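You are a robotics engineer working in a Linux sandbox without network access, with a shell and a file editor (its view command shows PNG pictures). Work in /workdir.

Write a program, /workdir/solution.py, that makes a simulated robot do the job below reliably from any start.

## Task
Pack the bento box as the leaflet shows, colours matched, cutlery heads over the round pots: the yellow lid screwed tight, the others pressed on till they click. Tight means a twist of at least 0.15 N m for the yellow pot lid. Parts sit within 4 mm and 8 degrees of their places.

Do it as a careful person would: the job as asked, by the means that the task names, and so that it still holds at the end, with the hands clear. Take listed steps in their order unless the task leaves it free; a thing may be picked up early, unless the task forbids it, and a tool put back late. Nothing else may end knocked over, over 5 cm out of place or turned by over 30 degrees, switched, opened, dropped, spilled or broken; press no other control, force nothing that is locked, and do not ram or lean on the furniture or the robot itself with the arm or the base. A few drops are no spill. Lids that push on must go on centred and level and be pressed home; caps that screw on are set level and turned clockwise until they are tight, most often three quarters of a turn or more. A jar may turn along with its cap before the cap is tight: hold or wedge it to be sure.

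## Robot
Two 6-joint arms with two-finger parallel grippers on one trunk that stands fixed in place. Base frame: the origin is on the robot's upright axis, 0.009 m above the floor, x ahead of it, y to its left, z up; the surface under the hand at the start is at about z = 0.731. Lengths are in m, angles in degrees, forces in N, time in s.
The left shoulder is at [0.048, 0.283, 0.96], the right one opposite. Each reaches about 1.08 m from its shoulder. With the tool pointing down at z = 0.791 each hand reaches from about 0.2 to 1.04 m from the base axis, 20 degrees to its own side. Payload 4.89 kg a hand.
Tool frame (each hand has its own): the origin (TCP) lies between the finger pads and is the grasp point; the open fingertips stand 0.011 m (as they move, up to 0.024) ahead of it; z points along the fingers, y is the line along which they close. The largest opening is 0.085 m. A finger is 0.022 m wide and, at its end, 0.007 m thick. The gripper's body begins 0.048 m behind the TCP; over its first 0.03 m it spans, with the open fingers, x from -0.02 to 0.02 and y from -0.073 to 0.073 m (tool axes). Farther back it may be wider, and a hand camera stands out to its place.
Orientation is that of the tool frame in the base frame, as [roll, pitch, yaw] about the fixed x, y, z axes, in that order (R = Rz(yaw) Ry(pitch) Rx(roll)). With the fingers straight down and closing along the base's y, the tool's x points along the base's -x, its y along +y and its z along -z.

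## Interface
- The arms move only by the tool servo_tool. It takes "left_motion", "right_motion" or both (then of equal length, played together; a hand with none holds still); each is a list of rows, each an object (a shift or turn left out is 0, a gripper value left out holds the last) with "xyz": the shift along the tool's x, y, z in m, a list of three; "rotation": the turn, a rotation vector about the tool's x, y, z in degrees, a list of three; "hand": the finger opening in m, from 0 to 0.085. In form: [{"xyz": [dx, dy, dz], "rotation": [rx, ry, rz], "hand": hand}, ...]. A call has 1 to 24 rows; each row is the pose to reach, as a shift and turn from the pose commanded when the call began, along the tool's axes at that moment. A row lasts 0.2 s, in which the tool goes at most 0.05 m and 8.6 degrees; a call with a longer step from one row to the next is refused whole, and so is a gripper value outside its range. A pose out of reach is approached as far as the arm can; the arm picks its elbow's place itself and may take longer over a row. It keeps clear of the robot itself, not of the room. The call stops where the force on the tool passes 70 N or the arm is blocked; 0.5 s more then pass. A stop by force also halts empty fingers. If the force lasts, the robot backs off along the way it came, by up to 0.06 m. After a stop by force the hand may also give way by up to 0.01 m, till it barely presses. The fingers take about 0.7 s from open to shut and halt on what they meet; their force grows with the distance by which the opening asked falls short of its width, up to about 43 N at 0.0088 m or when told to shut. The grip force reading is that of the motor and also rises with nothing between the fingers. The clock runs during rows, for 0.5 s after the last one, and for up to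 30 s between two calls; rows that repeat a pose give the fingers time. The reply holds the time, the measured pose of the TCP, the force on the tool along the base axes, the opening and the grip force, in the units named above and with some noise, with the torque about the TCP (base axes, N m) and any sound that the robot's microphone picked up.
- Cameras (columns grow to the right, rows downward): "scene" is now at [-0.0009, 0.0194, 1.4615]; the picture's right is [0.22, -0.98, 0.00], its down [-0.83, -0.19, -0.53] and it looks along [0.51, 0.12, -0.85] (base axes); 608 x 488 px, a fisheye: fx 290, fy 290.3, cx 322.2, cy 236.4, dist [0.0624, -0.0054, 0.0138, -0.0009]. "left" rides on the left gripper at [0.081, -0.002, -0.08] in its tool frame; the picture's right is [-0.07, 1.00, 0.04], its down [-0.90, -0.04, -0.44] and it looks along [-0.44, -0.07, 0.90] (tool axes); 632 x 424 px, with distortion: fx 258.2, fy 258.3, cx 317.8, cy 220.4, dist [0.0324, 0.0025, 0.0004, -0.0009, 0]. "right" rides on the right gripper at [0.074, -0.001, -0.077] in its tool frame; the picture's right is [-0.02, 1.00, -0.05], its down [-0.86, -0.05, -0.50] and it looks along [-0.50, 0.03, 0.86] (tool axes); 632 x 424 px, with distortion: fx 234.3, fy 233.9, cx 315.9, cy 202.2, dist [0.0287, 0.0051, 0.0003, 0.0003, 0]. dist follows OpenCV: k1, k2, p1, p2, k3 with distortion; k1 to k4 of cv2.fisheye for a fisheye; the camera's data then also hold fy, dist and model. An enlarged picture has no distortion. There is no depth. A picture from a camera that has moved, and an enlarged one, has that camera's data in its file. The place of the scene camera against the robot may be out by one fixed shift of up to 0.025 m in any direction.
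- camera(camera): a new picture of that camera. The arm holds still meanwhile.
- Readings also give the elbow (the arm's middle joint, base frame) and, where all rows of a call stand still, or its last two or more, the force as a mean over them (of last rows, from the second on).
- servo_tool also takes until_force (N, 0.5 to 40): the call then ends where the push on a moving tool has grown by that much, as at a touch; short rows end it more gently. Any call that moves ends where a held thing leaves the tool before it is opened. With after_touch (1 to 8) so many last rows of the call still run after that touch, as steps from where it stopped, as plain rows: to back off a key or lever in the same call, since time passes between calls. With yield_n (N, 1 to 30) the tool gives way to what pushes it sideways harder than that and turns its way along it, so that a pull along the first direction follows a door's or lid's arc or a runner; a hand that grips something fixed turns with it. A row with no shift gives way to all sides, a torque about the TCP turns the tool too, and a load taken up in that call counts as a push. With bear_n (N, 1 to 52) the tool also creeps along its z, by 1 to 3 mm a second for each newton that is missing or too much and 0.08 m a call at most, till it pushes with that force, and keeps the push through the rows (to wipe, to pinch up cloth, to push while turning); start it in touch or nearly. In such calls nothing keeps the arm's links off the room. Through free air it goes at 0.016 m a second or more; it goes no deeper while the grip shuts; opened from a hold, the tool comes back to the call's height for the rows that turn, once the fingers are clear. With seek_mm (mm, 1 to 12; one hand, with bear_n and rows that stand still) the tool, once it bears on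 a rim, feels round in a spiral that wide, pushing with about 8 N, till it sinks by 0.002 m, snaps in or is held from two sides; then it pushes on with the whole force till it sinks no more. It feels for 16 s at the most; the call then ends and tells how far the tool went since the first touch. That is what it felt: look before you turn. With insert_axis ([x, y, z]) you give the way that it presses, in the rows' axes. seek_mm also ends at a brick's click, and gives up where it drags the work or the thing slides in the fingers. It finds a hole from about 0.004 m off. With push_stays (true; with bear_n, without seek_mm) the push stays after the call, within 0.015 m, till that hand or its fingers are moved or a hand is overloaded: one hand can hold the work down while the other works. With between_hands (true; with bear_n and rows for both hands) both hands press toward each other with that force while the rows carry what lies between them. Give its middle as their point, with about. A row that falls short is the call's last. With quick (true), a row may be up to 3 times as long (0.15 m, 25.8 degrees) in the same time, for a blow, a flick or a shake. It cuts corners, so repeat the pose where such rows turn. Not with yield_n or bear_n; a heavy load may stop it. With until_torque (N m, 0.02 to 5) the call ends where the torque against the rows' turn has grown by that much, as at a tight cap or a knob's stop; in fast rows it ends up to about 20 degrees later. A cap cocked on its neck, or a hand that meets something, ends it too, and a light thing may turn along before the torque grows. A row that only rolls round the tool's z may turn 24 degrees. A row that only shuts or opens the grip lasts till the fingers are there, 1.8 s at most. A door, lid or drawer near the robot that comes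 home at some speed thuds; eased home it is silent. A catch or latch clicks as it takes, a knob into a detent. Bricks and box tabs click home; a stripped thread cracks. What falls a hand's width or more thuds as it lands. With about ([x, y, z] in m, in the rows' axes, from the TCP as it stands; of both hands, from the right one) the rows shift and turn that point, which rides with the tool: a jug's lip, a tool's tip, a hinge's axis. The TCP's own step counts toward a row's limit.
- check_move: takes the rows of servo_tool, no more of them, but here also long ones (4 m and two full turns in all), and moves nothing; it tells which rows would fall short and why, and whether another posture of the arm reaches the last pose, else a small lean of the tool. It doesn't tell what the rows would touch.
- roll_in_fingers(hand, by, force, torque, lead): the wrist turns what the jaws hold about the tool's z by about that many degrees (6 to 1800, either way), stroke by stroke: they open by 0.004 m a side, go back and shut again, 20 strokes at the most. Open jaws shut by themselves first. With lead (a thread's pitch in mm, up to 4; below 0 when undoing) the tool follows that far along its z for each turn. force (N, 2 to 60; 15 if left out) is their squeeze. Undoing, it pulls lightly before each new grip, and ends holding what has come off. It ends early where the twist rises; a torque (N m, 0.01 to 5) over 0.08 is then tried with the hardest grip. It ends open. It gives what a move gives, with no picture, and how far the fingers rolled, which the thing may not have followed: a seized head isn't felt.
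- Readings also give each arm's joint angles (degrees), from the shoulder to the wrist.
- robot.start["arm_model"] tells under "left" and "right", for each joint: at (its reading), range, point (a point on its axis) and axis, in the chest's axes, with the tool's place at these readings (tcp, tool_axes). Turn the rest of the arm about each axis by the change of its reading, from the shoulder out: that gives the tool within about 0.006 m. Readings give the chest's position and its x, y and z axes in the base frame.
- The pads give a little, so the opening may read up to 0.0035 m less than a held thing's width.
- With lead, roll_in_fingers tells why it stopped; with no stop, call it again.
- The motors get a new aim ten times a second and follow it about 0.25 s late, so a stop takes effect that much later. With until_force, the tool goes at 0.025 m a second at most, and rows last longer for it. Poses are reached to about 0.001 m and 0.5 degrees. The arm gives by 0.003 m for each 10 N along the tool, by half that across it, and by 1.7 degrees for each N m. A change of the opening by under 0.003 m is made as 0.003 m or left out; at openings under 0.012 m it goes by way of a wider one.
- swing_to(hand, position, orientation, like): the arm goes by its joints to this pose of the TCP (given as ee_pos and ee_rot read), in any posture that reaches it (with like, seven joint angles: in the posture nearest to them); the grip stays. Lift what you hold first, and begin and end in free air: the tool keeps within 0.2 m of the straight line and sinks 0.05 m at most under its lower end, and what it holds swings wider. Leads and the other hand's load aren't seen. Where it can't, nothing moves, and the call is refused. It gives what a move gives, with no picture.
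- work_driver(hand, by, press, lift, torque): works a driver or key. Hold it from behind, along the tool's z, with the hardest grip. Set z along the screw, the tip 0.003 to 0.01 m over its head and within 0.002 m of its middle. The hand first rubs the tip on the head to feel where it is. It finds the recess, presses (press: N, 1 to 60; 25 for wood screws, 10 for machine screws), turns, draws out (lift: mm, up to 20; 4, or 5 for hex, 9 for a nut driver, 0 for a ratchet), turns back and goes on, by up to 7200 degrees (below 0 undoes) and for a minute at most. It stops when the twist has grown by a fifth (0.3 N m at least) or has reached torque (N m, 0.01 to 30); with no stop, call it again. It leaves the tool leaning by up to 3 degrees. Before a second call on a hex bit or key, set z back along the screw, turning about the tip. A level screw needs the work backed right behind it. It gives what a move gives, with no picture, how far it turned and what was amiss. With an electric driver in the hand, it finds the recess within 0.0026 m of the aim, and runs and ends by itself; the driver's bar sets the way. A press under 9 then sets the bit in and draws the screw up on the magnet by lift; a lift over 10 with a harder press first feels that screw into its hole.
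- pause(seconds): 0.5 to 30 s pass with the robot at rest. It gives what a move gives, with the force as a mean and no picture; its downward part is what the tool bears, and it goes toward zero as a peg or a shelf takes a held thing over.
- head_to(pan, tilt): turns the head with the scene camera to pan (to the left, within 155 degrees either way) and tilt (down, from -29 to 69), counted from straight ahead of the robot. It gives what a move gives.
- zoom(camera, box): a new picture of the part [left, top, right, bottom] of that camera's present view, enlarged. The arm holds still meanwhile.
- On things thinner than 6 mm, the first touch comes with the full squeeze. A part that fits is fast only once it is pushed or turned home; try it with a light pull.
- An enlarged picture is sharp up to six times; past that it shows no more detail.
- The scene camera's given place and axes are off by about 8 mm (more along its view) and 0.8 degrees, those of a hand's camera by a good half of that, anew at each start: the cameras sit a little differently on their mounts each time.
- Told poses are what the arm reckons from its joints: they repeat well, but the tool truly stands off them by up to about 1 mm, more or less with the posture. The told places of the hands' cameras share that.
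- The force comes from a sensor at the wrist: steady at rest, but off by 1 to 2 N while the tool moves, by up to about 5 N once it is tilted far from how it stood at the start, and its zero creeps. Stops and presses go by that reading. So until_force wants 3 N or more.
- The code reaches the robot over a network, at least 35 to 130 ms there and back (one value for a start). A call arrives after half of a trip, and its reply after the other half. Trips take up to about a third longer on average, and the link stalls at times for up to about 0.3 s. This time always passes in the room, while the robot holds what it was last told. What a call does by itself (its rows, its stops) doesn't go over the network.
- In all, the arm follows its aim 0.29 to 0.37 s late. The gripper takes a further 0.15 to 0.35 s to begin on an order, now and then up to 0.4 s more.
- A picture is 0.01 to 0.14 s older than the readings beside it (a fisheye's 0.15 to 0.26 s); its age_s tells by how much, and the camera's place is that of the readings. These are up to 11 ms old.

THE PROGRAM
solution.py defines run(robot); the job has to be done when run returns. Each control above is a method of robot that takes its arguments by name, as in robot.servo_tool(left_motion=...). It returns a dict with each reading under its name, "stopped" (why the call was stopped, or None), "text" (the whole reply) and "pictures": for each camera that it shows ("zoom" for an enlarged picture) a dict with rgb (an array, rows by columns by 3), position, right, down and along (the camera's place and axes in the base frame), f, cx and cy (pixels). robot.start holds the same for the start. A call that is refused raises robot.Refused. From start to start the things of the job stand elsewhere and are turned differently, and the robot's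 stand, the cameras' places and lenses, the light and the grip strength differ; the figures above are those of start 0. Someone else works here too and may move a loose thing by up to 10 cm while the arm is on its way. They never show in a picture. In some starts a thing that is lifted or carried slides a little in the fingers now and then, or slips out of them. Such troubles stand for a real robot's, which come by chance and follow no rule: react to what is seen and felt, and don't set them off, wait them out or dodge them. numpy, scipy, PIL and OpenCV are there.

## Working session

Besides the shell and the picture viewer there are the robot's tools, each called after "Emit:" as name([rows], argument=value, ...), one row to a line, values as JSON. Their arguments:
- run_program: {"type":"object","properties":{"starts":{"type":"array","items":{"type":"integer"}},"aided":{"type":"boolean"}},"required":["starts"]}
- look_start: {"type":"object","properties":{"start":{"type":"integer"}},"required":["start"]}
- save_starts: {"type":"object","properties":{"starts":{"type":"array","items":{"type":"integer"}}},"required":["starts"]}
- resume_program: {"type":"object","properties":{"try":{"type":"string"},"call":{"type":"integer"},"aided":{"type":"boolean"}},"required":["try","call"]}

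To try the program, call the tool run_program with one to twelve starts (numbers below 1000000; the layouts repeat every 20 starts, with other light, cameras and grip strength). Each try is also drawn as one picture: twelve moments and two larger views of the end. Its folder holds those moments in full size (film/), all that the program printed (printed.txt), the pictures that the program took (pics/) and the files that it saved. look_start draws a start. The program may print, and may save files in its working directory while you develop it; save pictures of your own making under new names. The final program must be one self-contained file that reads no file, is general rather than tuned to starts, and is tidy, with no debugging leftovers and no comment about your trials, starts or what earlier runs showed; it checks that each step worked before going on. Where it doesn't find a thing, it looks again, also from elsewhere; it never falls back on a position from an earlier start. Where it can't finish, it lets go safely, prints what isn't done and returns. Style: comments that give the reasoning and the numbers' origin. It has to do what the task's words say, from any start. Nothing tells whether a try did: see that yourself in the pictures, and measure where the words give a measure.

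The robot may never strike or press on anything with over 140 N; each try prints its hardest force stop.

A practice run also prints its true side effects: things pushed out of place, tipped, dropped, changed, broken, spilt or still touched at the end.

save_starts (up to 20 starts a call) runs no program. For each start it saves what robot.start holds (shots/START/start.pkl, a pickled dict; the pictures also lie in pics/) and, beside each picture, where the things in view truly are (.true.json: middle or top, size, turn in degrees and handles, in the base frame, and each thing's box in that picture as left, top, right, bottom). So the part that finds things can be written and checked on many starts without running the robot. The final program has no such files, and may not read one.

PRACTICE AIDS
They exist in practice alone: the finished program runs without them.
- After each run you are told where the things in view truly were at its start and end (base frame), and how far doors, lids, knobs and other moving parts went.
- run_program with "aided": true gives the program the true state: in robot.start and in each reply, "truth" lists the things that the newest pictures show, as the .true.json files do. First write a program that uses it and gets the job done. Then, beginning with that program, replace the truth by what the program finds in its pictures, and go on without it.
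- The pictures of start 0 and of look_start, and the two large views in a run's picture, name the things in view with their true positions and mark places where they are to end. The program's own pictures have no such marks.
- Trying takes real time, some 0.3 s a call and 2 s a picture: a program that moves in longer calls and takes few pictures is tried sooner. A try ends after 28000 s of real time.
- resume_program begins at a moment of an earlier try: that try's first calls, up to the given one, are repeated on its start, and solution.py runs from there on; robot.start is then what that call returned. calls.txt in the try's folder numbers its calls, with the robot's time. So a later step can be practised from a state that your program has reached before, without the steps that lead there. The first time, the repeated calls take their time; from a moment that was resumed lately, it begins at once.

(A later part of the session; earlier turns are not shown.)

```bash
cd /workdir && cat src/d_scene.py
```

```text
# ------------------------------------------------------------------------------ the work place

NOMINAL_TABLE = 0.735       # about where the task puts the table; measured before any grasp
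WORK_AREA = ((0.23, 0.95), (-0.72, 0.66))       # x and y: the table within the hands' reach
FOUND = 0.5                 # a search's quality from which a part counts as found
LIKELY = 0.4                # ... from which it is worth a close look
SURE = 0.85                 # ... and which only the part itself reaches
LEAN = twist((0, 0, 0), (0, np.radians(30), 0))     # of the leaflet, about its foot line
DOTS = Shape(BOX_HALF, 14.5, BOX_HEIGHT, 360,
             [marking('dot', oval(11, 11, seat), FLOOR + 0.3) for seat in SEATS.values()],
             [patch('teal', (-78, -40, 40, 78), (-43, 0, 43), FLOOR)]
             + [patch(colour, *np.add.outer(SEATS[colour], (-3, 3)), FLOOR)
                for colour in ('green', 'red')])


def around(pose, distance):
    return [(middle - distance, middle + distance) for middle in pose[:2, 3]]


def across_leaflet(foot, picture, points):
    """How far aside of the leaflet's middle the lines of sight to these points cross its plane."""
    eye, points = (apply(inverse(foot @ LEAN), v).T for v in (picture.pose[:3, 3], points))
    return eye[1] + (points[1] - eye[1]) * eye[0] / (eye[0] - points[0])


class Workplace:
    """What is known of the table: its height, the scale, the box and the loose parts."""

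    def __init__(self, robot):
        self.robot = robot
        self.hands = [Hand(robot, 'left'), Hand(robot, 'right')]
        self.head = Camera(robot, 'scene')
        self.table, self.scale, self.box = NOMINAL_TABLE, 1.0, None
        self.loose = []         # (name, pose) of the parts that lie on the table
        self.disproved = []     # ... and of those that a close look did not bear out
        self.leaflet, self.leaflet_half = pose_of((2, 0, 0)), 0.0     # out of the way until seen

    @property
    def mm(self):
        """One nominal millimetre in metres."""
        return self.scale * MM

    @property
    def clear_height(self):
        """TCP height at which the shut fingertips pass 20 mm over the box, the tallest part."""
        return self.table + BOX_HEIGHT * self.mm + 0.045

    def hull(self, shape, pose, margin=0.0):
        """Points round a thing's foot and top, margin mm further out."""
        grown = shape.hull + margin * np.sign(shape.hull) * (1, 1, 0)
        return apply(sized(pose, self.scale), grown)

    def set_wrist(self, hand, flipped):
        if hand.flipped != flipped:
            hand.flip(self.clear_height + 0.07)     # the swing may sink by 50 mm

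    def park(self, hand):
        """Out of the other arm's way and of the head camera's view."""
        self.set_wrist(hand, False)
        if np.linalg.norm(hand.position - hand.parking[:3, 3]) > 0.02:
            hand.travel(hand.parking, self.clear_height + 0.03)

    def hand_for(self, pose):
        return max(self.hands, key=lambda hand: hand.sign * pose[1, 3])

    def other(self, hand):
        return self.hands[hand.side == 'left']

    def make_ready(self, hand, flipped=False):
        self.park(self.other(hand))
        self.set_wrist(hand, flipped)

    def head_picture(self, points):
        return self.head.enlarge(told_pose(self.head.lens), points)

    def head_pictures(self):
        """The work area in overlapping enlargements of about a pixel to the millimetre."""
        for hand in self.hands:
            self.park(hand)
        xs, (y_low, y_high) = WORK_AREA
        return [self.head_picture(list(product(xs, (middle - 0.3, middle + 0.3), [self.table])))
                for middle in np.linspace(y_low + 0.3, y_high - 0.3, 3)]

    def teal_spots(self, pictures):
        """Middles of the large teal areas (the box and its lid), those without a handle first."""
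        (x_low, x_high), (y_low, y_high) = WORK_AREA
        grid = np.mgrid[x_low:x_high:0.005, y_low:y_high:0.005]
        places = np.dstack([*grid, np.full(grid[0].shape, self.table + 0.035)])
        teal, white = (sum(p.coloured(p.project(places), colour) for p in pictures) > 0
                       for colour in ('teal', 'white'))
        share = cv2.GaussianBlur(teal - 3.0 * white, (0, 0), 8)
        spots = []
        while len(spots) < 3 and share.max() > 0.3:
            spots.append(places.reshape(-1, 3)[share.argmax()])
            share[np.linalg.norm(places - spots[-1], axis=2) < 0.16] = 0
        return spots

    def spot_dots(self, hand, middle, yaw, height, aside):
        """Look into the empty box from a given side.  Returns the picture and the box's pose and
        scale that explain its dots, or None."""
        over = pose_of((*middle[:2], self.table + height), yaw)
        hand.travel(over @ pose_of((0.01, aside, 0)) @ DOWNWARD, self.clear_height, opening=0.085)
        corners = [(x, y, 0.06 - height) for x in (-0.12, 0.13) for y in (-0.13, 0.13)]
        picture = hand.look(apply(over, corners), margin=7 * MM)
        found = [(quality, pose, scale) for scale in (0.94, 1.0, 1.06)
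                 for quality, pose in search(DOTS, scale, picture, around(over, 0.12), self.table,
                                             step=6.0, rise=15.0, count=1)]
        quality, pose, scale = max(found, key=lambda entry: entry[0], default=(0, None, None))
        return (picture, pose, scale) if quality > FOUND else None

    def calibrate(self, hand, middle):
        """Find how the hand's camera really sits, with the box's pose and the scale.

        Turning the wrist shows the camera's offset from the tool's axis, shifting it gives the
        scale, and a touch on the box's floor gives the offset along the axis.
        """
        self.make_ready(hand)
        views = []
        for yaw, height, aside in ((0, 0.24, 0), (0, 0.2, 0.08), (0, 0.2, -0.08),
                                   (-100, 0.19, 0), (0, 0.14, 0), (100, 0.19, 0)):
            if yaw > 0:     # the last view then shows that the box has stood still meanwhile
                floor = self.touch_floor(hand, views[-1][1])
            view = self.spot_dots(hand, middle, yaw, height, aside)
            if view is None and not views:
                raise Setback('the box is not where it seemed to be')
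            if view:
                views.append(view)
                middle = view[1][:3, 3]
        pictures = [view[0] for view in views]
        guess = pose_of((*middle[:2], self.table), yaw_of(views[-1][1]))
        dots = np.array([(*seat, FLOOR) for seat in SEATS.values()])
        seen = np.array([p.project(apply(sized(pose, scale), dots)) for p, pose, scale in views])
        # The camera's error (5 mm and half a degree), the box's pose, the scale.
        spread = np.array([0.005] * 3 + [0.01] * 3 + [0.03, 0.03, 0.02, 0.1, 0.1])

        def to_camera(x, picture):
            return (inverse(picture.told @ twist(x[:3], x[3:6]))
                    @ sized(guess @ twist(x[6:9], (0, 0, x[9])), 1 + x[10]))

        def misses(x):
            pixels = [p.pixels(apply(to_camera(x, p), dots)) for p in pictures]
            return np.r_[(pixels - seen).ravel(), x / spread]

        rough = least_squares(misses, np.zeros(11), x_scale=spread)
        fine, support = fit_edges(EMPTY_BOX, pictures, lambda x, p: to_camera(rough.x + x, p),
                                  spread, 3.0)
        if len(views) < 5 or abs(rough.fun).max() > 5 or support < 0.6:
            raise Setback('the views of the box do not agree')
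        x = rough.x + fine
        box, scale = guess @ twist(x[6:9], (0, 0, x[9])), 1 + x[10]
        rise = floor - FLOOR * scale * MM - box[2, 3]
        along_tool = inverse(hand.mount) @ pose_of((0, 0, -rise)) @ hand.mount
        hand.camera.error = along_tool @ twist(x[:3], x[3:6])
        self.box, self.scale = raised(box, rise), scale
        self.table = self.box[2, 3]
        return scale

    def touch_floor(self, hand, box):
        """The height of the box's floor, felt where the seats leave the most of it free.  Of two
        touches the lower counts, in case one should meet a seat's ring."""
        heights = []
        for aside in (0.008, 0.02):
            above = tool_pose((*apply(box, (aside, 0, 0))[:2], self.clear_height + 0.02),
                              wrap(yaw_of(box) + 90, 180))
            hand.move(above, opening=0.02)
            met = hand.feel(raised(above, -0.08), step=5 * MM)
            if met or hand.feel(raised(above, -0.14), 3.0, 1.5 * MM):
                heights.append(hand.position[2] - tip_reach(0.02))
            hand.move(above)
        if not heights or abs(min(heights) - box[2, 3]) > 0.035:
            raise Setback("the box's floor was not felt")
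        return min(heights)

    def box_guesses(self):
        """Where the box may be: where it was, where the head sees teal, or anywhere ahead."""
        if self.box is not None:
            yield self.box[:3, 3]
        for count in (1, 2, 3):
            yield from self.teal_spots(self.head_pictures())[:count]
        yield from (np.array((x, y, 0)) for x in (0.5, 0.66) for y in (0, 0.2, -0.2))

    def set_up(self):
        """Calibrate the cameras, and see where everything lies."""
        scales = []
        for hand in self.hands:
            for middle in self.box_guesses():
                try:
                    scales.append(self.calibrate(hand, middle))
                    break
                except Setback as setback:
                    print(f'{setback}; looking again')
            else:
                raise Setback('the empty box was not found')
        self.scale = np.mean(scales)
        pictures = self.head_pictures()
        self.calibrate_head()
        self.spot_leaflet()
        self.survey(pictures, sum(STEPS, []))

    def calibrate_head(self):
        """The head camera's shift follows from where it sees the box."""
        told = told_pose(self.head.lens)
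        picture = self.head_picture(self.hull(BOX, self.box, 60))
        for quality, seen in search(BOX, self.scale, picture, around(self.box, 0.07), self.table,
                                    step=8.0, rise=15.0)[:1]:
            if quality > FOUND:
                self.head.error = inverse(told) @ pose_of(self.box[:3, 3] - seen[:3, 3]) @ told

    def spot_leaflet(self):
        """The hands have to keep off the leaflet, the largest white area behind the box.
        Notes the middle of its foot line and its half width."""
        picture = self.head_picture(list(product((0.6, 1.15), (-0.55, 0.55), [self.table])))
        grid = np.mgrid[0.6:1.15:0.003, -0.55:0.55:0.003]
        places = np.dstack([*grid, np.full(grid[0].shape, self.table)])
        paleness = sample(picture.smooth, picture.project(places)).min(2)
        white = paleness > 0.7 * np.percentile(paleness, 92)
        areas = label(uniform_filter(1.0 * white, 5) > 0.5)[0]      # across its ruled lines
        white = areas == 1 + np.bincount(areas.ravel(), minlength=2)[1:].argmax()
        front = places[white & (white.cumsum(0) == 1)]
        if not 0.35 < 0.003 * len(front) < 0.8:
            return      # unseen, it is still felt: the hands go down on guard
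        # Parts may hide stretches of the foot: the line with the most points on it is taken.
        foot = max((pose_of(point, yaw) for point in front[::5] for yaw in range(-25, 26)),
                   key=lambda line: (abs(apply(inverse(line), front)[:, 0]) < 0.003).sum())
        low, high = np.percentile(across_leaflet(foot, picture, places[white]), (10, 90))
        self.leaflet = foot @ pose_of((0, (low + high) / 2, 0))
        self.leaflet_half = (high - low) / 2 / 0.8

    def leaflet_gap(self, points):
        """How far the points keep off the leaflet's stand, less what the head may be out by."""
        x, y, _ = apply(inverse(self.leaflet @ LEAN), points).T
        return np.maximum(-x, abs(y) - self.leaflet_half).min() - 0.005

    def spot_box(self, pictures):
        """Find the box anew after it has been moved.  Where only a corner of it shows, a box
        across it would fit as well, so a turn counts against a match."""
        found = [(quality - abs(wrap(yaw_of(pose) - yaw_of(self.box), 180)) / 200, pose)
                 for picture in pictures for quality, pose in search(
                     BOX, self.scale, picture, around(self.box, 0.15), self.table, step=6.0)
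                 if quality > FOUND]
        if found:
            self.note_box(max(found, key=lambda entry: entry[0])[1])

    def note_box(self, pose):
        """Its outline is the same both ways round; the way that the dots showed is kept."""
        self.box = pose_of((*pose[:2, 3], self.table),
                           yaw_of(self.box) + wrap(yaw_of(pose) - yaw_of(self.box), 180))

    def stand_height(self, name):
        """The dividers stand 5.5 mm up, in the slots of their rack."""
        return self.table + (5.5 * self.mm if name == 'divider' else 0)

    def find(self, name, picture, region, z, **options):
        """Where a part is seen within a hand's reach, as (quality, pose)."""
        def on_leaflet(pose):       # whose edge may pass for a divider
            aside = across_leaflet(self.leaflet, picture, pose[:3, 3] + 0.044 * UP)
            behind = (inverse(self.leaflet) @ pose)[0, 3] > 0
            return behind and abs(aside) < self.leaflet_half + 0.015

        return [(quality, at_height(pose, z))
                for quality, pose in search(SHAPES[name], self.scale, picture, region, z, **options)
                if pose[0, 3] > WORK_AREA[0][0] and self.hand_for(pose).distance(pose) < REACH
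                and not (upright(name) == 'divider' and on_leaflet(pose))]

    def on_other_part(self, name, pose):
        """Whether a third of the part's outline would lie on a part that has been noted."""
        hull = self.hull(SHAPES[name], pose)
        return any((abs(apply(inverse(sized(place, self.scale)), hull)[:, :2])
                    < SHAPES[other].half + 4).all(1).mean() > 1 / 3 or apart(pose, place) < 0.022
                   for other, place in self.loose)

    def distrust(self, name, pose):
        """Each sighting that was not borne out weakens the later ones, most at the same place.
        A part on its side is a plain oblong, which floor tiles and the like may resemble."""
        return 0.2 * name.startswith(('fallen', 'flat')) + sum(
            0.3 if apart(pose, place) < 0.022 else 0.07
            for other, place in self.disproved if other == upright(name))

    def survey(self, pictures, names):
        """Note where the named parts are seen.  Each place goes to the shape that fits it best,
        to a divider last, as the white edges of other parts may pass for one."""
        for picture in pictures:        # so that a part counts even if the box hides half of it
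            picture.hide(self.hull(BOX, self.box, 2)[len(BOX.footprint):])
        found = [(quality - self.distrust(name, pose), name, pose)
                 for name, picture in product(set(names), pictures)
                 for quality, pose in self.find(name, picture, WORK_AREA, self.stand_height(name),
                                                rise=8.0, count=6)]
        self.loose = []
        for quality, name, pose in sorted(found, key=lambda e: (e[1] == 'divider') / 5 - e[0]):
            noted = [upright(other) for other, _ in self.loose]
            missing = noted.count(upright(name)) < names.count(upright(name))
            if missing and quality > LIKELY and not self.on_other_part(name, pose):
                self.loose.append((name, pose))
```

```bash
cd /workdir && cat src/c_hands.py && cat dev/off.py && ls runs/075_start229 runs/075_start229/pics runs/075_start229/dbg | head -80
```

```text
# --------------------------------------------------------------------------- cameras and hands

DOWNWARD = np.diag([-1.0, 1.0, -1.0, 1.0])     # the tool at yaw 0: its camera on the robot's side
WRIST_RANGE = 168.0     # the last joint turns 175 degrees either way
REACH = 0.9             # from the shoulder's axis, with the tool pointing down
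FLIPPED_REACH = 0.46    # ... and with the wrist flipped, where a joint meets its end sooner
CREEP = 2 * MM          # per row: at 10 mm/s a touch stops the arm before the force builds up
LANDING = np.array([0.8 * MM] * 3 + [0.45] * 3)    # it moves in steps of 1 mm and 0.5 degrees
TOUCH = 4.0             # N; the reading is off by up to 2 N while the tool moves


def tool_pose(position, yaw):
    return pose_of(position, yaw) @ DOWNWARD


def backed(tool, distance):
    return tool @ pose_of((0, 0, -distance))


class Camera:
    def __init__(self, robot, name):
        self.robot, self.name = robot, name
        self.lens = robot.start['pictures'][name]
        self.error = np.eye(4)

    def enlarge(self, told, points):
        """A picture of the part of the view that holds the points; with None, of all of it."""
        lens = self.lens
        size = np.array(lens['rgb'].shape[1::-1])
        low, high = np.zeros(2), size
        if points is not None:
            rays = apply(inverse(told @ self.error), points)
            rays = np.clip(rays / np.maximum(rays[:, 2:], 0.01), (-2, -2, 1), (2, 2, 1))
            matrix = np.array([[lens['f'], 0, lens['cx']],
                               [0, lens.get('fy', lens['f']), lens['cy']], [0, 0, 1]], float)
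            model = cv2.fisheye if lens.get('model') == 'fisheye' else cv2
            pixels = model.projectPoints(rays[None], np.zeros(3), np.zeros(3), matrix,
                                         np.array(lens.get('dist', [0] * 4), float))[0]
            low = np.clip(pixels.reshape(-1, 2).min(0), 0, size - 60)
            high = np.clip(pixels.reshape(-1, 2).max(0), low + 60, size)
        reply = self.robot.zoom(camera=self.name, box=[int(v) for v in (*low, *high)])
        return Picture(reply['pictures']['zoom'], self)


class Hand:
    """One arm.  pose is the measured pose of its tool, aim the commanded one."""

    def __init__(self, robot, side):
        self.robot, self.side, self.sign = robot, side, 1 if side == 'left' else -1
        self.camera = Camera(robot, side)
        self.shoulder = np.array(robot.start['arm_model'][side]['point'][0][:2])
        self.parking = tool_pose((0.45, 0.42 * self.sign, 1.13), 0)
        self.clicks, self.holding, self.aim = 0, None, np.eye(4)
        self.read(robot.start)
        self.aim = self.pose
        self.mount = inverse(self.pose) @ told_pose(self.camera.lens)

    def read(self, reply):
        self.pose = pose_of(reply[f'{self.side}_ee_pos'])
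        self.pose[:3, :3] = Rotation.from_euler('xyz', reply[f'{self.side}_ee_rot'],
                                                degrees=True).as_matrix()
        self.force = np.array(reply[f'{self.side}_wrist_force'])
        self.opening = reply[f'{self.side}_gripper_width']
        self.joints = np.array(reply[f'{self.side}_joint angles'])
        self.stopped = reply['stopped']
        self.clicks += bool(re.search('heard:.*(click|snap)', reply['text']))
        # The arm lands anywhere within LANDING of its aim.  Chasing that would double the error,
        # so only a larger miss is taken in full as a change of the aim.
        miss = np.r_[apply(inverse(self.aim), self.position), turn_between(self.aim, self.pose)]
        miss *= np.where(abs(miss) > LANDING, 1, 0.2)
        self.aim = self.aim @ twist(miss[:3], np.radians(miss[3:]))

    @property
    def position(self):
        return self.pose[:3, 3]

    @property
    def flipped(self):
        """Whether the hand hangs 0.1 m behind its wrist, and not ahead of it."""
        return self.joints[5] < 0

    def heading(self, position):
        """The yaw at which the wrist joint is in its middle; the hand hangs 0.134 m inward of
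        the arm's plane."""
        x, y = position[:2] - self.shoulder
        inward = self.sign * np.arcsin(min(1, 0.134 / np.hypot(x, y)))
        return np.degrees(np.arctan2(y, x) + inward) + 180 * self.flipped

    def wrist(self, pose):
        return wrap(yaw_of(pose) - self.heading(pose[:3, 3]))

    def distance(self, pose):
        """Of the wrist, 0.25 m behind the TCP, from the shoulder's axis."""
        return np.linalg.norm(backed(pose, 0.25)[:2, 3] - self.shoulder)

    def is_near(self, pose):
        """At the table's level the arm gets within 0.28 m of its shoulder's axis only flipped."""
        return self.distance(pose) < 0.29

    def flip(self, height):
        """Swing the wrist over, which also turns the hand by half a turn."""
        position = np.r_[self.shoulder + (0.3, 0), height]
        yaw = self.heading(position)
        self.travel(tool_pose(position, yaw), height)
        like = self.joints - np.sign(self.joints[5]) * np.array((0, 0, 0, 0, 180, 180, 0))
        self.aim = tool_pose(position, yaw + 180)
        self.order(self.robot.swing_to, hand=self.side, position=position.tolist(),
                   orientation=[180, 0, float(wrap(yaw))], like=like.tolist())

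    def order(self, control, **arguments):
        try:
            self.read(control(**arguments))
        except self.robot.Refused as refusal:
            self.aim = self.pose
            raise Setback(f'a move of the {self.side} hand was refused: {refusal}') from refusal

    def send(self, rows, **options):
        self.order(self.robot.servo_tool, **{f'{self.side}_motion': rows}, **options)
        if self.holding and 'left the tool' in (self.stopped or ''):
            raise Setback(f'the {self.holding} slipped in the fingers')

    def play(self, poses, opening=None, **options):
        """Up to 24 poses as the rows of one call."""
        rows = [{'xyz': apply(inverse(self.aim), pose[:3, 3]).tolist(),
                 'rotation': turn_between(self.aim, pose).tolist()} for pose in poses]
        if opening is not None:
            rows[0]['hand'] = float(np.clip(opening, 0, 0.085))
        self.aim = poses[-1]
        self.send(rows, **options)

    def follow(self, poses, opening=None, **options):
        """Returns whether the arm got through the poses without a stop."""
        for stretch in (poses[k:k + 24] for k in range(0, len(poses), 24)):
            self.play(stretch, opening, **options)
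            if self.stopped:
                return False
            if np.linalg.norm(self.position - stretch[-1][:3, 3]) > 0.01:
                if self.position[0] < 0.32:     # up against the robot's body, only ahead is free
                    self.play(self.line(self.aim, pose_of((0.04, 0, 0)) @ self.aim, 5 * MM),
                              until_force=TOUCH)
                raise Setback(f'the {self.side} hand does not reach that far')
        return True

    def line(self, start, end, step):
        """Poses from start to end, turning the way that the wrist joint allows."""
        yaws = [self.heading(pose[:3, 3]) + self.wrist(pose) for pose in (start, end)]
        leans = [turn_between(tool_pose((0, 0, 0), yaw), pose)
                 for yaw, pose in zip(yaws, (start, end))]
        turn = abs(yaws[1] - yaws[0]) + np.linalg.norm(leans[1] - leans[0])
        shift = end[:3, 3] - start[:3, 3]
        # 7 degrees a row keep the 24 rows of a call under half a turn.
        count = int(np.ceil(max(1, np.linalg.norm(shift) / step, turn / 7)))
        return [tool_pose(start[:3, 3] + t * shift, yaws[0] + t * (yaws[1] - yaws[0]))
                @ twist((0, 0, 0), np.radians(leans[0] + t * (leans[1] - leans[0])))
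                for t in np.arange(1, count + 1) / count]

    def move(self, *waypoints, step=0.035, opening=None):
        """Through free air; the last pose is repeated so that the arm is at rest afterwards."""
        poses = [pose for start, end in zip((self.aim, *waypoints), waypoints)
                 for pose in self.line(start, end, step)]
        while not self.follow(poses + poses[-1:], opening):
            # A thing that both fingertips merely leant on also counts as held, and as lost.
            if 'left the tool' not in self.stopped:
                raise Setback(f'the {self.side} hand was stopped on its way')
            poses = poses[np.argmin([np.linalg.norm(pose - self.aim) for pose in poses]):]

    def feel(self, goal, force=TOUCH, step=CREEP):
        """Creep toward the goal.  Returns whether something was met."""
        return not self.follow(self.line(self.aim, goal, step), until_force=force)

    def rise(self, by, step=0.015):
        self.move(raised(self.aim, by), step=step)

    def travel(self, goal, height, opening=None):
        """Up to the height, across, and down to the goal."""
        over = [raised(pose, max(0, height - pose[2, 3])) for pose in (self.aim, goal)]
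        self.move(*over, goal, opening=opening)

    def fingers(self, opening):
        """The second row covers the gripper's delay."""
        self.send([{'hand': float(np.clip(opening, 0, 0.085))}] * 2)

    def bear(self, force, rows=8, **options):
        """Press along the fingers, standing still."""
        self.send([{'xyz': [0, 0, 0]}] * rows, bear_n=force, **options)

    def screw(self, angle, force, torque):
        """Turn clockwise while bearing down.  Returns whether the twist grew by the torque."""
        self.bear(force, 4)
        self.send([{'rotation': [0, 0, turn]} for turn in range(6, angle + 1, 6)],
                  bear_n=force, until_torque=torque)
        return 'torque' in (self.stopped or '')

    def relax(self):
        """Take the load off the arm, which gives by 0.3 mm a newton along the tool and by half
        that across it."""
        load = self.pose[:3, :3].T @ self.force
        if np.linalg.norm(load) > 3:
            self.send([{'xyz': (load * (0.15, 0.15, 0.3) * MM * t).tolist()} for t in (0.5, 1, 1)])

    def lift_off(self):
        """After a hard press, a third of the load is left at first, as the fingers give too."""
        self.relax()
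        self.relax()
        self.rise(0.015)

    def look(self, points=None, margin=0.3 * MM, cover=None):
        """A picture with the fingers masked, and cover, the hull of what they hold.  margin allows
        for the camera's unknown place."""
        picture = self.camera.enlarge(self.pose @ self.mount, points)
        for block in gripper_blocks(self.opening)[:-1]:
            x, y, z = np.add(block, (-margin, margin))
            picture.hide(apply(self.pose, [(i, j, k) for i in x for j in y for k in z]))
        if cover is not None:
            picture.hide(apply(self.pose, cover))
        return picture
import pickle,sys,time,glob,numpy as np,cv2
src=''.join(open(f).read() for f in sorted(glob.glob('/workdir/src/[a-z]_*.py')))
exec(src,globals())
sys.path.insert(0,'/workdir/dev')
from show import montage,save
class Cam:
    def __init__(s,name,err): s.name=name; s.error=err
def load(path):
    D=pickle.load(open(path,'rb'))
    cams={n:Cam(n,e) for n,e in D['err'].items()}
    pics=[]
    for d in D['log']:
        p=Picture(d,cams[d['camera']]); p.data=d; pics.append(p)
        if 'clear' in d: p.clear=d['clear']
    return D,cams,pics
def draw(p,items,scale,im=None):
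    if im is None:
        im=(p.rgb*255).astype(np.uint8).copy()
        im[p.clear==0]=im[p.clear==0]*0.6+40
    for shape,pose in items:
        T=inverse(p.pose)@sized(pose,scale)
        pts,ac,c=shape.outline(inverse(T)[:3,3])
        for u,v in p.pixels(apply(T,pts[c])):
            if abs(u)<5000 and abs(v)<5000: cv2.circle(im,(int(u*16),int(v*16)),14,(255,0,255),-1,cv2.LINE_AA,4)
    return im
def loadp(path):
    D=pickle.load(open(path,'rb')); p=Picture(D['data'],Cam(D['camera'],D['err']))
    p.clear=np.unpackbits(D['clear'])[:p.clear.size].reshape(p.clear.shape); p.D=D
    return p
def f1(v,n=1): return '['+' '.join('%.*f'%(n,x) for x in np.ravel(v))+']'
runs/075_start229:
calls.txt
dbg
detail.txt
film
film.png
pics
printed.txt
solution.py

runs/075_start229/dbg:
003.jpg
003.pkl
004.jpg
004.pkl
005.jpg
005.pkl
007.jpg
007.pkl
009.jpg
009.pkl
010.jpg
010.pkl
011.jpg
011.pkl
013.jpg
013.pkl
015.jpg
015.pkl
017.jpg
017.pkl
018.jpg
018.pkl
019.jpg
019.pkl
021.jpg
021.pkl
023.jpg
023.pkl
025.jpg
025.pkl
027.jpg
027.pkl
029.jpg
029.pkl
031.jpg
031.pkl
033.jpg
033.pkl
035.jpg
035.pkl
036.jpg
036.pkl
037.jpg
037.pkl

runs/075_start229/pics:
000_left.json
000_left.png
000_right.json
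000_right.png
000_scene.json
000_scene.png
004_zoom.json
004_zoom.png
005_zoom.json
005_zoom.png
006_zoom.json
006_zoom.png
009_zoom.json
009_zoom.png
011_zoom.json
011_zoom.png
012_zoom.json
012_zoom.png
014_zoom.json
014_zoom.png
016_zoom.json
016_zoom.png
019_zoom.json
```

```bash
cd /workdir && sed -n 1,400p src/e_job.py
```

```text
# ----------------------------------------------------------------------------------- the job

# What stays standing of the dividers' rack, round the place of each divider that has been taken.
RACK = Shape((38, 11), 2, 22, 180, [rim('tint', rounded(38, 11, 2), 22)], [])
# Where a part that caught on its guides is tried next (tool axes): steps of about its play.
NUDGES = [pose_of((x * MM, y * MM, 0)) for x, y in (
    (0, 0.9), (0, -0.9), (1.4, 0), (-1.4, 0), (1.4, 0.9), (-1.4, -0.9), (1.4, -0.9), (-1.4, 0.9),
    (2.8, 0), (-2.8, 0))]
PATIENCE = 12       # setbacks in a row after which the job is given up
KNUCKLE = 0.036     # the knuckles, 38 mm above the fingertips, have to stay over the box's rim


@dataclass
class Part:
    """How a part is taken and where it goes, in nominal millimetres.  The places are those of the
    box's dots and slots and of the print on the rest; the levels add up from the parts' heights.

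    width, tips, top: its width between the pads, the fingertips' lowest and highest level on it,
        and its height there.
    along: the places along it where it may be taken, the best first.
    on, places: what it goes on, and its places (x, y, z, yaw) in that thing's frame.
    entry, proud: the heights over its place at which it meets its guides, and up to which it may
        stand when it has been set between them.
    aside: how far the tool stands off (m, its x and y) so that the part does not hide its place.
    offset: how far toward the camera the grasp is shifted, to leave room for the other hand.
    """

    width: float
    tips: tuple
    top: float
    along: tuple
    on: str = 'table'
    places: list = ()
    entry: float = 8
    proud: float = 8
    aside: tuple = (0, 0)
    offset: float = 0


PARTS = {
    'ice pack': Part(24, (24, 36), 44, (0,), 'box', [(0, 0, FLOOR, 90)], 68, 14),
    'fallen ice pack': Part(11.2, (19.7, 19.7), 24, (0,)),       # taken by its upper ribs
    'divider': Part(4, (26, 38), 44, (0, -12, 12), 'box',
                    [(x, 0, FLOOR, 0) for x in (-58.7, 58.7)], 68, 14, (0, 0.03)),
    'flat divider': Part(44, (1, 1), 4, (0,), offset=23),
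    'cutlery rest': Part(54, (2, 2), 14, (0, -15, 15, -30, 30), 'box', [(0, 0, 48, 0)], 24, 3.5),
    'box lid': Part(16, (19, 27), 34.5, (0,), 'box', [(0, 0, 64.4, 0)], 8, 3.5, (0, 0.045)),
}
for piece, lane in LANES.items():       # taken between the rest's posts
    PARTS[piece] = Part(12, (2.5, 4), 9, (-22, -10, -38), 'cutlery rest',
                        [(-0.3, lane, REST_TOP, 0)], 8, 1.3, (0.035, 0))
    PARTS[f'overturned {piece}'] = replace(PARTS[piece], along=(-15,), offset=14)
for container, hue in COLOUR_OF.items():
    # Round things go in with the fingers along the box, where there is the most room.
    oblong = SHAPES[container].symmetry > 0
    grips = (0, -8, 8) if oblong else (0,)
    PARTS[container] = Part(2 * SHAPES[container].half[1], (26, 33), 38, grips, 'box',
                            [(*SEATS[hue], FLOOR, 0 if oblong else 90)], 6, 2)
    length, width = 2 * SHAPES[container].half
    PARTS[f'fallen {container}'] = Part(length, (width - 34, width - 30), width, (0,))
    PARTS[f'{hue} lid'] = Part(2 * SHAPES[f'{hue} lid'].half[1], (5 if oblong else 3.5, 6), 11,
                               grips, container, [(0, 0, 30, 0)], 9,
                               6.8 if hue == 'yellow' else 4, (-0.045, 0))
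    PARTS[f'overturned {hue} lid'] = replace(PARTS[f'{hue} lid'], along=(0,), offset=13 * oblong)


class Packer(Workplace):
    def __init__(self, robot):
        super().__init__(robot)
        self.to_do = [list(step) for step in STEPS]
        self.packed = {}        # name: pose in the box's frame
        self.racks = []
        self.failed_grasps = []

    def in_frame(self, x, y, z, yaw=0.0):
        return pose_of(np.multiply((x, y, z), self.mm), yaw)

    def stance(self, shape):
        size = sized(np.eye(4), self.scale)
        return size @ shape.stance @ inverse(size)

    def place_of(self, name):
        """Where the next part of this name belongs, in the box's frame."""
        part = PARTS[name]
        place = self.in_frame(*part.places[self.to_do[0].count(name) - 1])
        if name == 'divider':       # its inner slot is in the ice pack, which has 1.5 mm of play
            inner, reach = self.packed['ice pack'][:2, 3], 100 * self.mm * np.sign(place[0, 3])
            return place @ pose_of((*inner / 2, 0), -np.degrees(inner[1] / reach))
        return place if part.on == 'box' else self.packed[part.on] @ place

    # ------------------------------------------------------------------------------- taking

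    def obstacles(self, pose):
        """Points on all that stands round the part at pose."""
        things = [(SHAPES[name], place) for name, place in self.loose if apart(place, pose) > 0.015]
        things += [(SHAPES[name], self.box @ place) for name, place in self.packed.items()]
        things += [(BOX, self.box)] + [(RACK, place) for place in self.racks]
        return np.vstack([self.hull(*thing) for thing in things])

    def room(self, tool, opening, pose):
        """The gap between the gripper and all that stands round the part at pose."""
        x, y, z = apply(inverse(tool), self.obstacles(pose)).T
        gaps = []
        for xs, ys, zs in gripper_blocks(opening):
            # Heights are known better than places, so a gap overhead counts threefold.
            gaps += [np.max([xs[0] - x, x - xs[1], ys[0] - y, y - ys[1], 3 * (z - zs[1])], 0).min(),
                     self.leaflet_gap(apply(tool, list(product(xs, ys, zs))))]
        return min(gaps)

    def gap(self, name, pose, place):
        """The level gap to all other things if the part at pose lay at place instead."""
        middles = [other[:3, 3] for _, other in self.loose] + [self.box[:3, 3]]
        points = apply(inverse(place), np.vstack([self.obstacles(pose), middles]))
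        return (abs(points[:, :2]) - SHAPES[name].half * self.mm).max(1).min()

    def best_grasp(self, name, pose):
        """(merit, hand, tool pose, opening) of the grasp with the most room."""
        part, shape = PARTS[name], SHAPES[name]
        width = part.width * self.mm
        over_rim = self.table + BOX_HEIGHT * self.mm - KNUCKLE - pose[2, 3]
        low, high = np.multiply(part.tips, self.mm)
        if name in COLOUR_OF:
            low = max(low, over_rim - FLOOR * self.mm)
        tips = [low, np.clip(over_rim, low, high)]
        hand = self.hand_for(pose)
        grasps = []
        # The camera allows the hand a lean of 30 degrees toward it and 60 away from it, which
        # makes the quarter turn that sets a fallen part upright.
        fallen = 'fallen' in name
        lean = pivoted((0.011, 0, tip_reach(width)), (0, -30 * fallen, 0))
        turns = range(-180, 180, shape.symmetry if fallen else 180 if shape.symmetry else 15)
        for along, tip, turn in product(part.along, tips, turns):
            grip = tool_pose((along * self.mm, 0, tip + tip_reach(width)), turn) @ lean
            tools = [pose @ grip @ self.in_frame(part.offset, 0, 0)]
            if shape.symmetry == 360 and name == upright(name):
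                tools.append(self.box @ self.place_of(name) @ grip)
            # Costs are in metres of room.  Slight ones: a second-best spot, a camera toward the
            # leaflet, a flipped wrist, a grasp that has failed.  What a joint forbids costs 1.
            cost = (MM * (part.along.index(along) + tips.index(tip))
                    + 2 * MM * (yaw_of(tools[0]) / 180) ** 2
                    + 3 * MM * hand.is_near(tools[0]) + (hand.distance(tools[0]) > REACH)
                    + sum(abs(wrap(hand.wrist(tool) + 180 * (hand.is_near(tool) != hand.flipped)))
                          > WRIST_RANGE for tool in tools)
                    + 10 * MM * sum(apart(tool, tools[0]) < 4 * MM
                                    and abs(turn_between(tool, tools[0])[2]) < 20
                                    for tool in self.failed_grasps))
            # The jaws open 6 mm a side wider than the part, or 3.5 mm where it is cramped, but
            # never to under 12 mm, where they would first open wider.  5 mm of room are plenty.
            for play in (0.012, 0.007) if width > 0.01 else (0.012,):
                merit = min(self.room(tools[0], width + play, pose), 0.005) + 0.3 * play - cost
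                grasps.append((merit, hand, tools[0], width + play))
        return max(grasps, key=lambda grasp: grasp[0])

    def hide_packed(self, pictures):
        """Mask those of this step's parts that are in place, as they look like the next one."""
        for picture, name in product(pictures, self.packed.keys() & STEPS[-len(self.to_do)]):
            picture.hide(self.hull(SHAPES[name], self.box @ self.packed[name], 1.5))

    def ways(self):
        """The names of this step's parts, for each way that they may lie."""
        return [name for name in SHAPES if upright(name) in self.to_do[0]]

    def recognise(self, picture, pose, distance, heights):
        """The best match near a pose among this step's parts, as (quality, name, pose), or None.
        A tilted outline fits more easily than a level one, so more is asked of it."""
        def rated(name, quality, place):
            return quality - self.distrust(name, place) / 4 - tilt_of(place) / 300, name, place

        self.hide_packed([picture])
        found = [rated(name, *match) for name, z in product(self.ways(), heights)
                 for match in self.find(name, picture, around(pose, distance), z)]
        if all(quality <= FOUND for quality, _, _ in found):
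            fits = [(name, *fit_askew(SHAPES[name], self.scale, picture, place))
                    for quality, name, place in found if quality > 0.15]
            found = [rated(name, quality - 0.15, place) for name, quality, place in fits
                     if self.hull(SHAPES[name], place)[:, 2].min() > self.table - 8 * MM
                     and tilt_of(place) < 40]
        found = sorted((entry for entry in found if entry[0] > FOUND), key=lambda entry: entry[0])
        if not found:
            return None
        return found[-1][0], *self.way_up(picture, [entry[1:] for entry in found])

    def way_up(self, picture, matches):
        """The last and best of the matches (name, pose), unless a tell-tale edge says otherwise."""
        name, pose = matches[-1]
        for way in TELLTALES.keys() & {upright(name), f'overturned {upright(name)}'}:
            place = dict(matches).get(way, pose)
            if fit_pose(TELLTALES[way], self.scale, [picture], place, (0.3, 0.3, 0), (0, 0, 0),
                        1.0)[1] > 1 / 3:
                return way, place
        return upright(name) if name in TELLTALES else name, pose

    def forget(self, pose):
        self.loose = [entry for entry in self.loose if apart(entry[1], pose) > 0.015]

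    def note(self, name, pose):
        self.forget(pose)
        self.loose.append((name, pose))

    def doubt(self, name, pose, reason):
        """A close look has not borne out a part's place."""
        self.disproved.append((upright(name), pose))
        raise Setback(f'the {name} {reason}')

    def wanted(self):
        """This step's parts whose places are known."""
        return [entry for entry in self.loose if upright(entry[0]) in self.to_do[0]]

    def sweep(self):
        """Matches of this step's parts that the hands see: in the box, then all over the table.
        It ends early at a match that is beyond doubt."""
        levels = np.array((FLOOR, 34, 42, 48, 56))      # the box's floor and what may stand on it
        spots = [(self.box, 0.1, self.table + levels * self.mm)]
        spots += [(pose_of((x, y, 0)), 0.18, [self.stand_height(self.to_do[0][0])])
                  for y, x in product((-0.02, -0.26, -0.5, 0.22, 0.46), (0.42, 0.62, 0.78))]
        for spot, distance, heights in spots:
            hand = self.hand_for(spot)
            self.make_ready(hand)
            tool = tool_pose((*spot[:2, 3], self.clear_height + 0.07), 0)
            hand.travel(self.before_leaflet(tool), self.clear_height, opening=0.085)
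            seen = self.recognise(hand.look(), spot, distance, heights)
            if seen:
                yield seen
                if seen[0] > SURE:
                    return

    def look_about(self):
        """Look for this step's parts with the head and, failing that, with the hands."""
        pictures = self.head_pictures()
        self.spot_box(pictures)
        lying = [name for name in self.ways() if name != upright(name)]
        self.survey(pictures, sum(self.to_do, lying))
        if not self.wanted():
            seen = max(self.sweep(), key=lambda entry: entry[0], default=None)
            if seen is None:
                raise Setback(f'no {self.to_do[0][0]} is to be seen')
            self.note(*seen[1:])

    def approach(self):
        """Bring a hand over one of this step's parts, and follow the part until it is seen to lie
        still right under the fingers.  Returns its name, its pose, the grasp and the picture."""
        if not self.wanted():
            self.look_about()
        name, pose = noted = max(self.wanted(), key=lambda entry: (     # each part taken makes room
            entry[0] in self.to_do[0], self.best_grasp(*entry)[0]))
        grasp = self.best_grasp(name, pose)
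        for near in (False, True, True, True):
            _, hand, tool, opening = grasp
            if hand.distance(tool) > REACH:
                break
            self.make_ready(hand, hand.is_near(tool))
            height = self.clear_height + (0 if near else 0.04)
            try:
                hand.travel(tool_pose((*tool[:2, 3], height), yaw_of(tool)), height, opening=0.085)
            except Setback:
                self.failed_grasps.append(tool)
                break
            picture = hand.look(self.hull(SHAPES[name], pose, 25))
            seen = (self.recognise(picture, pose, 0.016, [pose[2, 3]])
                    or self.recognise(hand.look(), pose, 0.13, [pose[2, 3]]))
            if seen is None:
                break
            still = near and apart(seen[2], pose) < 3 * MM
            self.forget(pose)
            _, name, pose = seen
            self.note(name, pose)
            grasp = self.best_grasp(name, pose)
            if still and grasp[1] is hand:
                return name, pose, grasp, picture
        self.forget(pose)
        self.doubt(*noted, 'is not where it was seen')

    def grips(self, hand, name):
        """Close the fingers, gently on the thin cups.  Returns whether the part is between them."""
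        width = PARTS[name].width * self.mm
        squeeze = 0.004 if name in COLOUR_OF else 0.012
        hand.holding = None
        hand.fingers(width - squeeze)
        if -0.75 * min(squeeze, width, 0.006) < hand.opening - width < 2 * MM:
            hand.holding = name
        return hand.holding == name

    def drag_clear(self, hand, name, pose):
        """Slide a flat part to where there is room to grip it, under the shut fingertips."""
        def merit(shift):
            place = shift @ pose
            gap = min(self.gap(name, pose, place), 3 * MM)
            return self.best_grasp(name, place)[0] + 3 * gap - 0.01 * apart(place, pose)

        self.forget(pose)
        steps = np.linspace(-0.03, 0.03, 7)
        shift = max((pose_of((x, y, 0)) for x, y in product(steps, steps)), key=merit)
        middle = pose[:3, 3] + tip_reach(0) * UP
        tools = [tool_pose(middle, hand.heading(middle) + turn) for turn in range(-150, 151, 15)]
        tool = max(tools, key=lambda tool: self.room(raised(tool, 7 * self.mm), 0, pose))
        self.withdraw(hand)
        hand.move(at_height(tool, self.clear_height), opening=0)
        hand.feel(tool, step=3 * MM)
        if hand.position[2] < middle[2] + (PARTS[name].top + 3) * self.mm:
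            hand.follow(hand.line(hand.aim, shift @ hand.aim, 4 * MM), bear_n=6)
        hand.lift_off()
        self.loose.append((name, shift @ pose))

    def take(self, name, pose, grasp, high_view):
        """Grip the part that the hand has come over.  Returns its exact pose."""
        _, hand, tool, opening = grasp
        shape, top = SHAPES[name], pose[2, 3] + PARTS[name].top * self.mm
        # The last look is with the fingertips 4 mm over the part, as it may still be moved.
        hover = backed(tool, (top - tool[2, 3]) / -tool[2, 2] + tip_reach(opening) + 4 * MM)
        hand.move(at_height(hover, self.clear_height), opening=opening)
        met = hand.feel(hover, step=5 * MM)
        low_view = hand.look(self.hull(shape, pose, 12))
        seen, support = fit_standing(shape, self.scale, [low_view], pose, rise=0)
        if support < LIKELY or apart(seen, pose) > 4 * MM:
            self.doubt(name, pose, 'is no longer where it was seen')
        # A part that has fallen may stand on something; two views give its level within 2 mm.
        level = fit_standing(shape, self.scale, [high_view, low_view], seen, rise=5)[0]
        if abs(level - seen)[2, 3] > 3 * MM:
            seen = level
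        tool = pose_of((seen - pose)[:3, 3]) @ tool
        if met or hand.feel(tool, step=3 * MM) or not self.grips(hand, name):
            self.failed_grasps.append(tool)
            hand.fingers(opening)
            if top < self.table + 15 * self.mm and self.room(tool, opening, pose) < 2 * MM:
                self.drag_clear(hand, name, pose)
            raise Setback(f'the fingers did not get round the {name}')
        self.forget(pose)
        if name == 'divider':
            self.racks.append(at_height(seen, self.table))
        if not shape.symmetry:
            seen[:3, :3] = (tool @ DOWNWARD)[:3, :3]
        if 'fallen' in name:        # its top is the side toward the camera
            seen = seen @ pose_of(yaw=180 * (seen[:3, 0] @ tool[:3, 0] < 0)) @ self.stance(shape)
        return seen

    def lift(self, hand, name, pose):
        underside = self.hull(SHAPES[name], pose)[:, 2].min()
        above = raised(hand.aim, self.carry_height(name) - underside)
        hand.rise(0.02, step=0.006)
        hand.move(above, self.before_leaflet(above, SHAPES[name].half), step=0.015)

    def before_leaflet(self, tool, half=0):
        """The nearest pose from which the hand, with a part of this half size, can be turned and
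        moved aside freely."""
        radius = max(np.linalg.norm(half) * self.mm, 0.07)
        overlap = (inverse(self.leaflet) @ tool)[0, 3] + radius - 0.03   # it leans away that far
        return pose_of(-max(overlap, 0) * self.leaflet[:3, 0]) @ tool

    def second_grasp(self, name, pose, offer):
        """Where the other hand takes a part that is held out at pose, by the tool at offer: from
        the part's top, beside the first hand's pads or across them, with its camera on the
        robot's side.  Returns the tool's pose and that of the part's upright frame."""
        part, shape, proper = PARTS[name], SHAPES[name], PARTS[upright(name)]
        top = max((pose @ pose_of(yaw=turn) @ self.stance(shape) for turn in (0, shape.symmetry)),
                  key=lambda frame: frame[2, 2])
        level = proper.tips[1] * self.mm + tip_reach(proper.width * self.mm)
        beside = pose_of(-part.offset * self.mm * offer[:3, 0])
        tools = [beside @ top @ tool_pose((part.along[0] * self.mm, 0, level), turn)
                 for turn in ((0, 180) if shape.symmetry else (-90, 90))]
        return min(tools, key=lambda tool: tool[0, 0]), top

    def hand_over(self, giver, name, held):
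        """Set a part upright by passing it to the other hand.  Returns that hand and the part's
        pose in it.  Straight across, both wrists would be in their singular posture, so the first
        hand points a little up and to the rear."""
        taker, sign = self.other(giver), giver.sign
        offer = (pose_of((0.48, 0, self.table + 0.28), -25 * sign)
                 @ pivoted((0, 0, 0), (-110 * sign, 0, 0)) @ tool_pose((0, 0, 0), 20 * sign))
        tool, pose = self.second_grasp(name, offer @ held, offer)
        self.park(giver)
        try:
            giver.move(backed(offer, 0.08), offer)
            taker.move(backed(tool, 0.08), backed(tool, 0.03),
                       opening=PARTS[upright(name)].width * self.mm + 0.02)
            if taker.feel(tool) or not self.grips(taker, upright(name)):
                raise Setback(f'the {taker.side} hand did not get hold of the {name}')
        finally:
            empty = giver if taker.holding else taker
            empty.holding = None
            empty.fingers(empty.opening + 0.015)
            empty.move(backed(empty.aim, 0.08), step=0.015)
            self.park(empty)
        return taker, inverse(tool) @ pose

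    # ------------------------------------------------------------------------------ placing

    def carry_height(self, name):
        """Height of a carried part's underside: low, in case it should fall, but clear of the
        box's rim however far it may slide down between the pads."""
        slide = (PARTS[name].top - PARTS[name].tips[0]) * self.mm
        return self.table + BOX_HEIGHT * self.mm + slide + 0.006

    def over(self, goal, name, held):
        return raised(goal, self.carry_height(name) - (goal @ held)[2, 3])

    def goal_for(self, hand, name, held, like=None):
        """The tool pose that puts the held part in its place; of equal ones, the nearest to the
        yaw 'like', else the one with the camera on the robot's side."""
```

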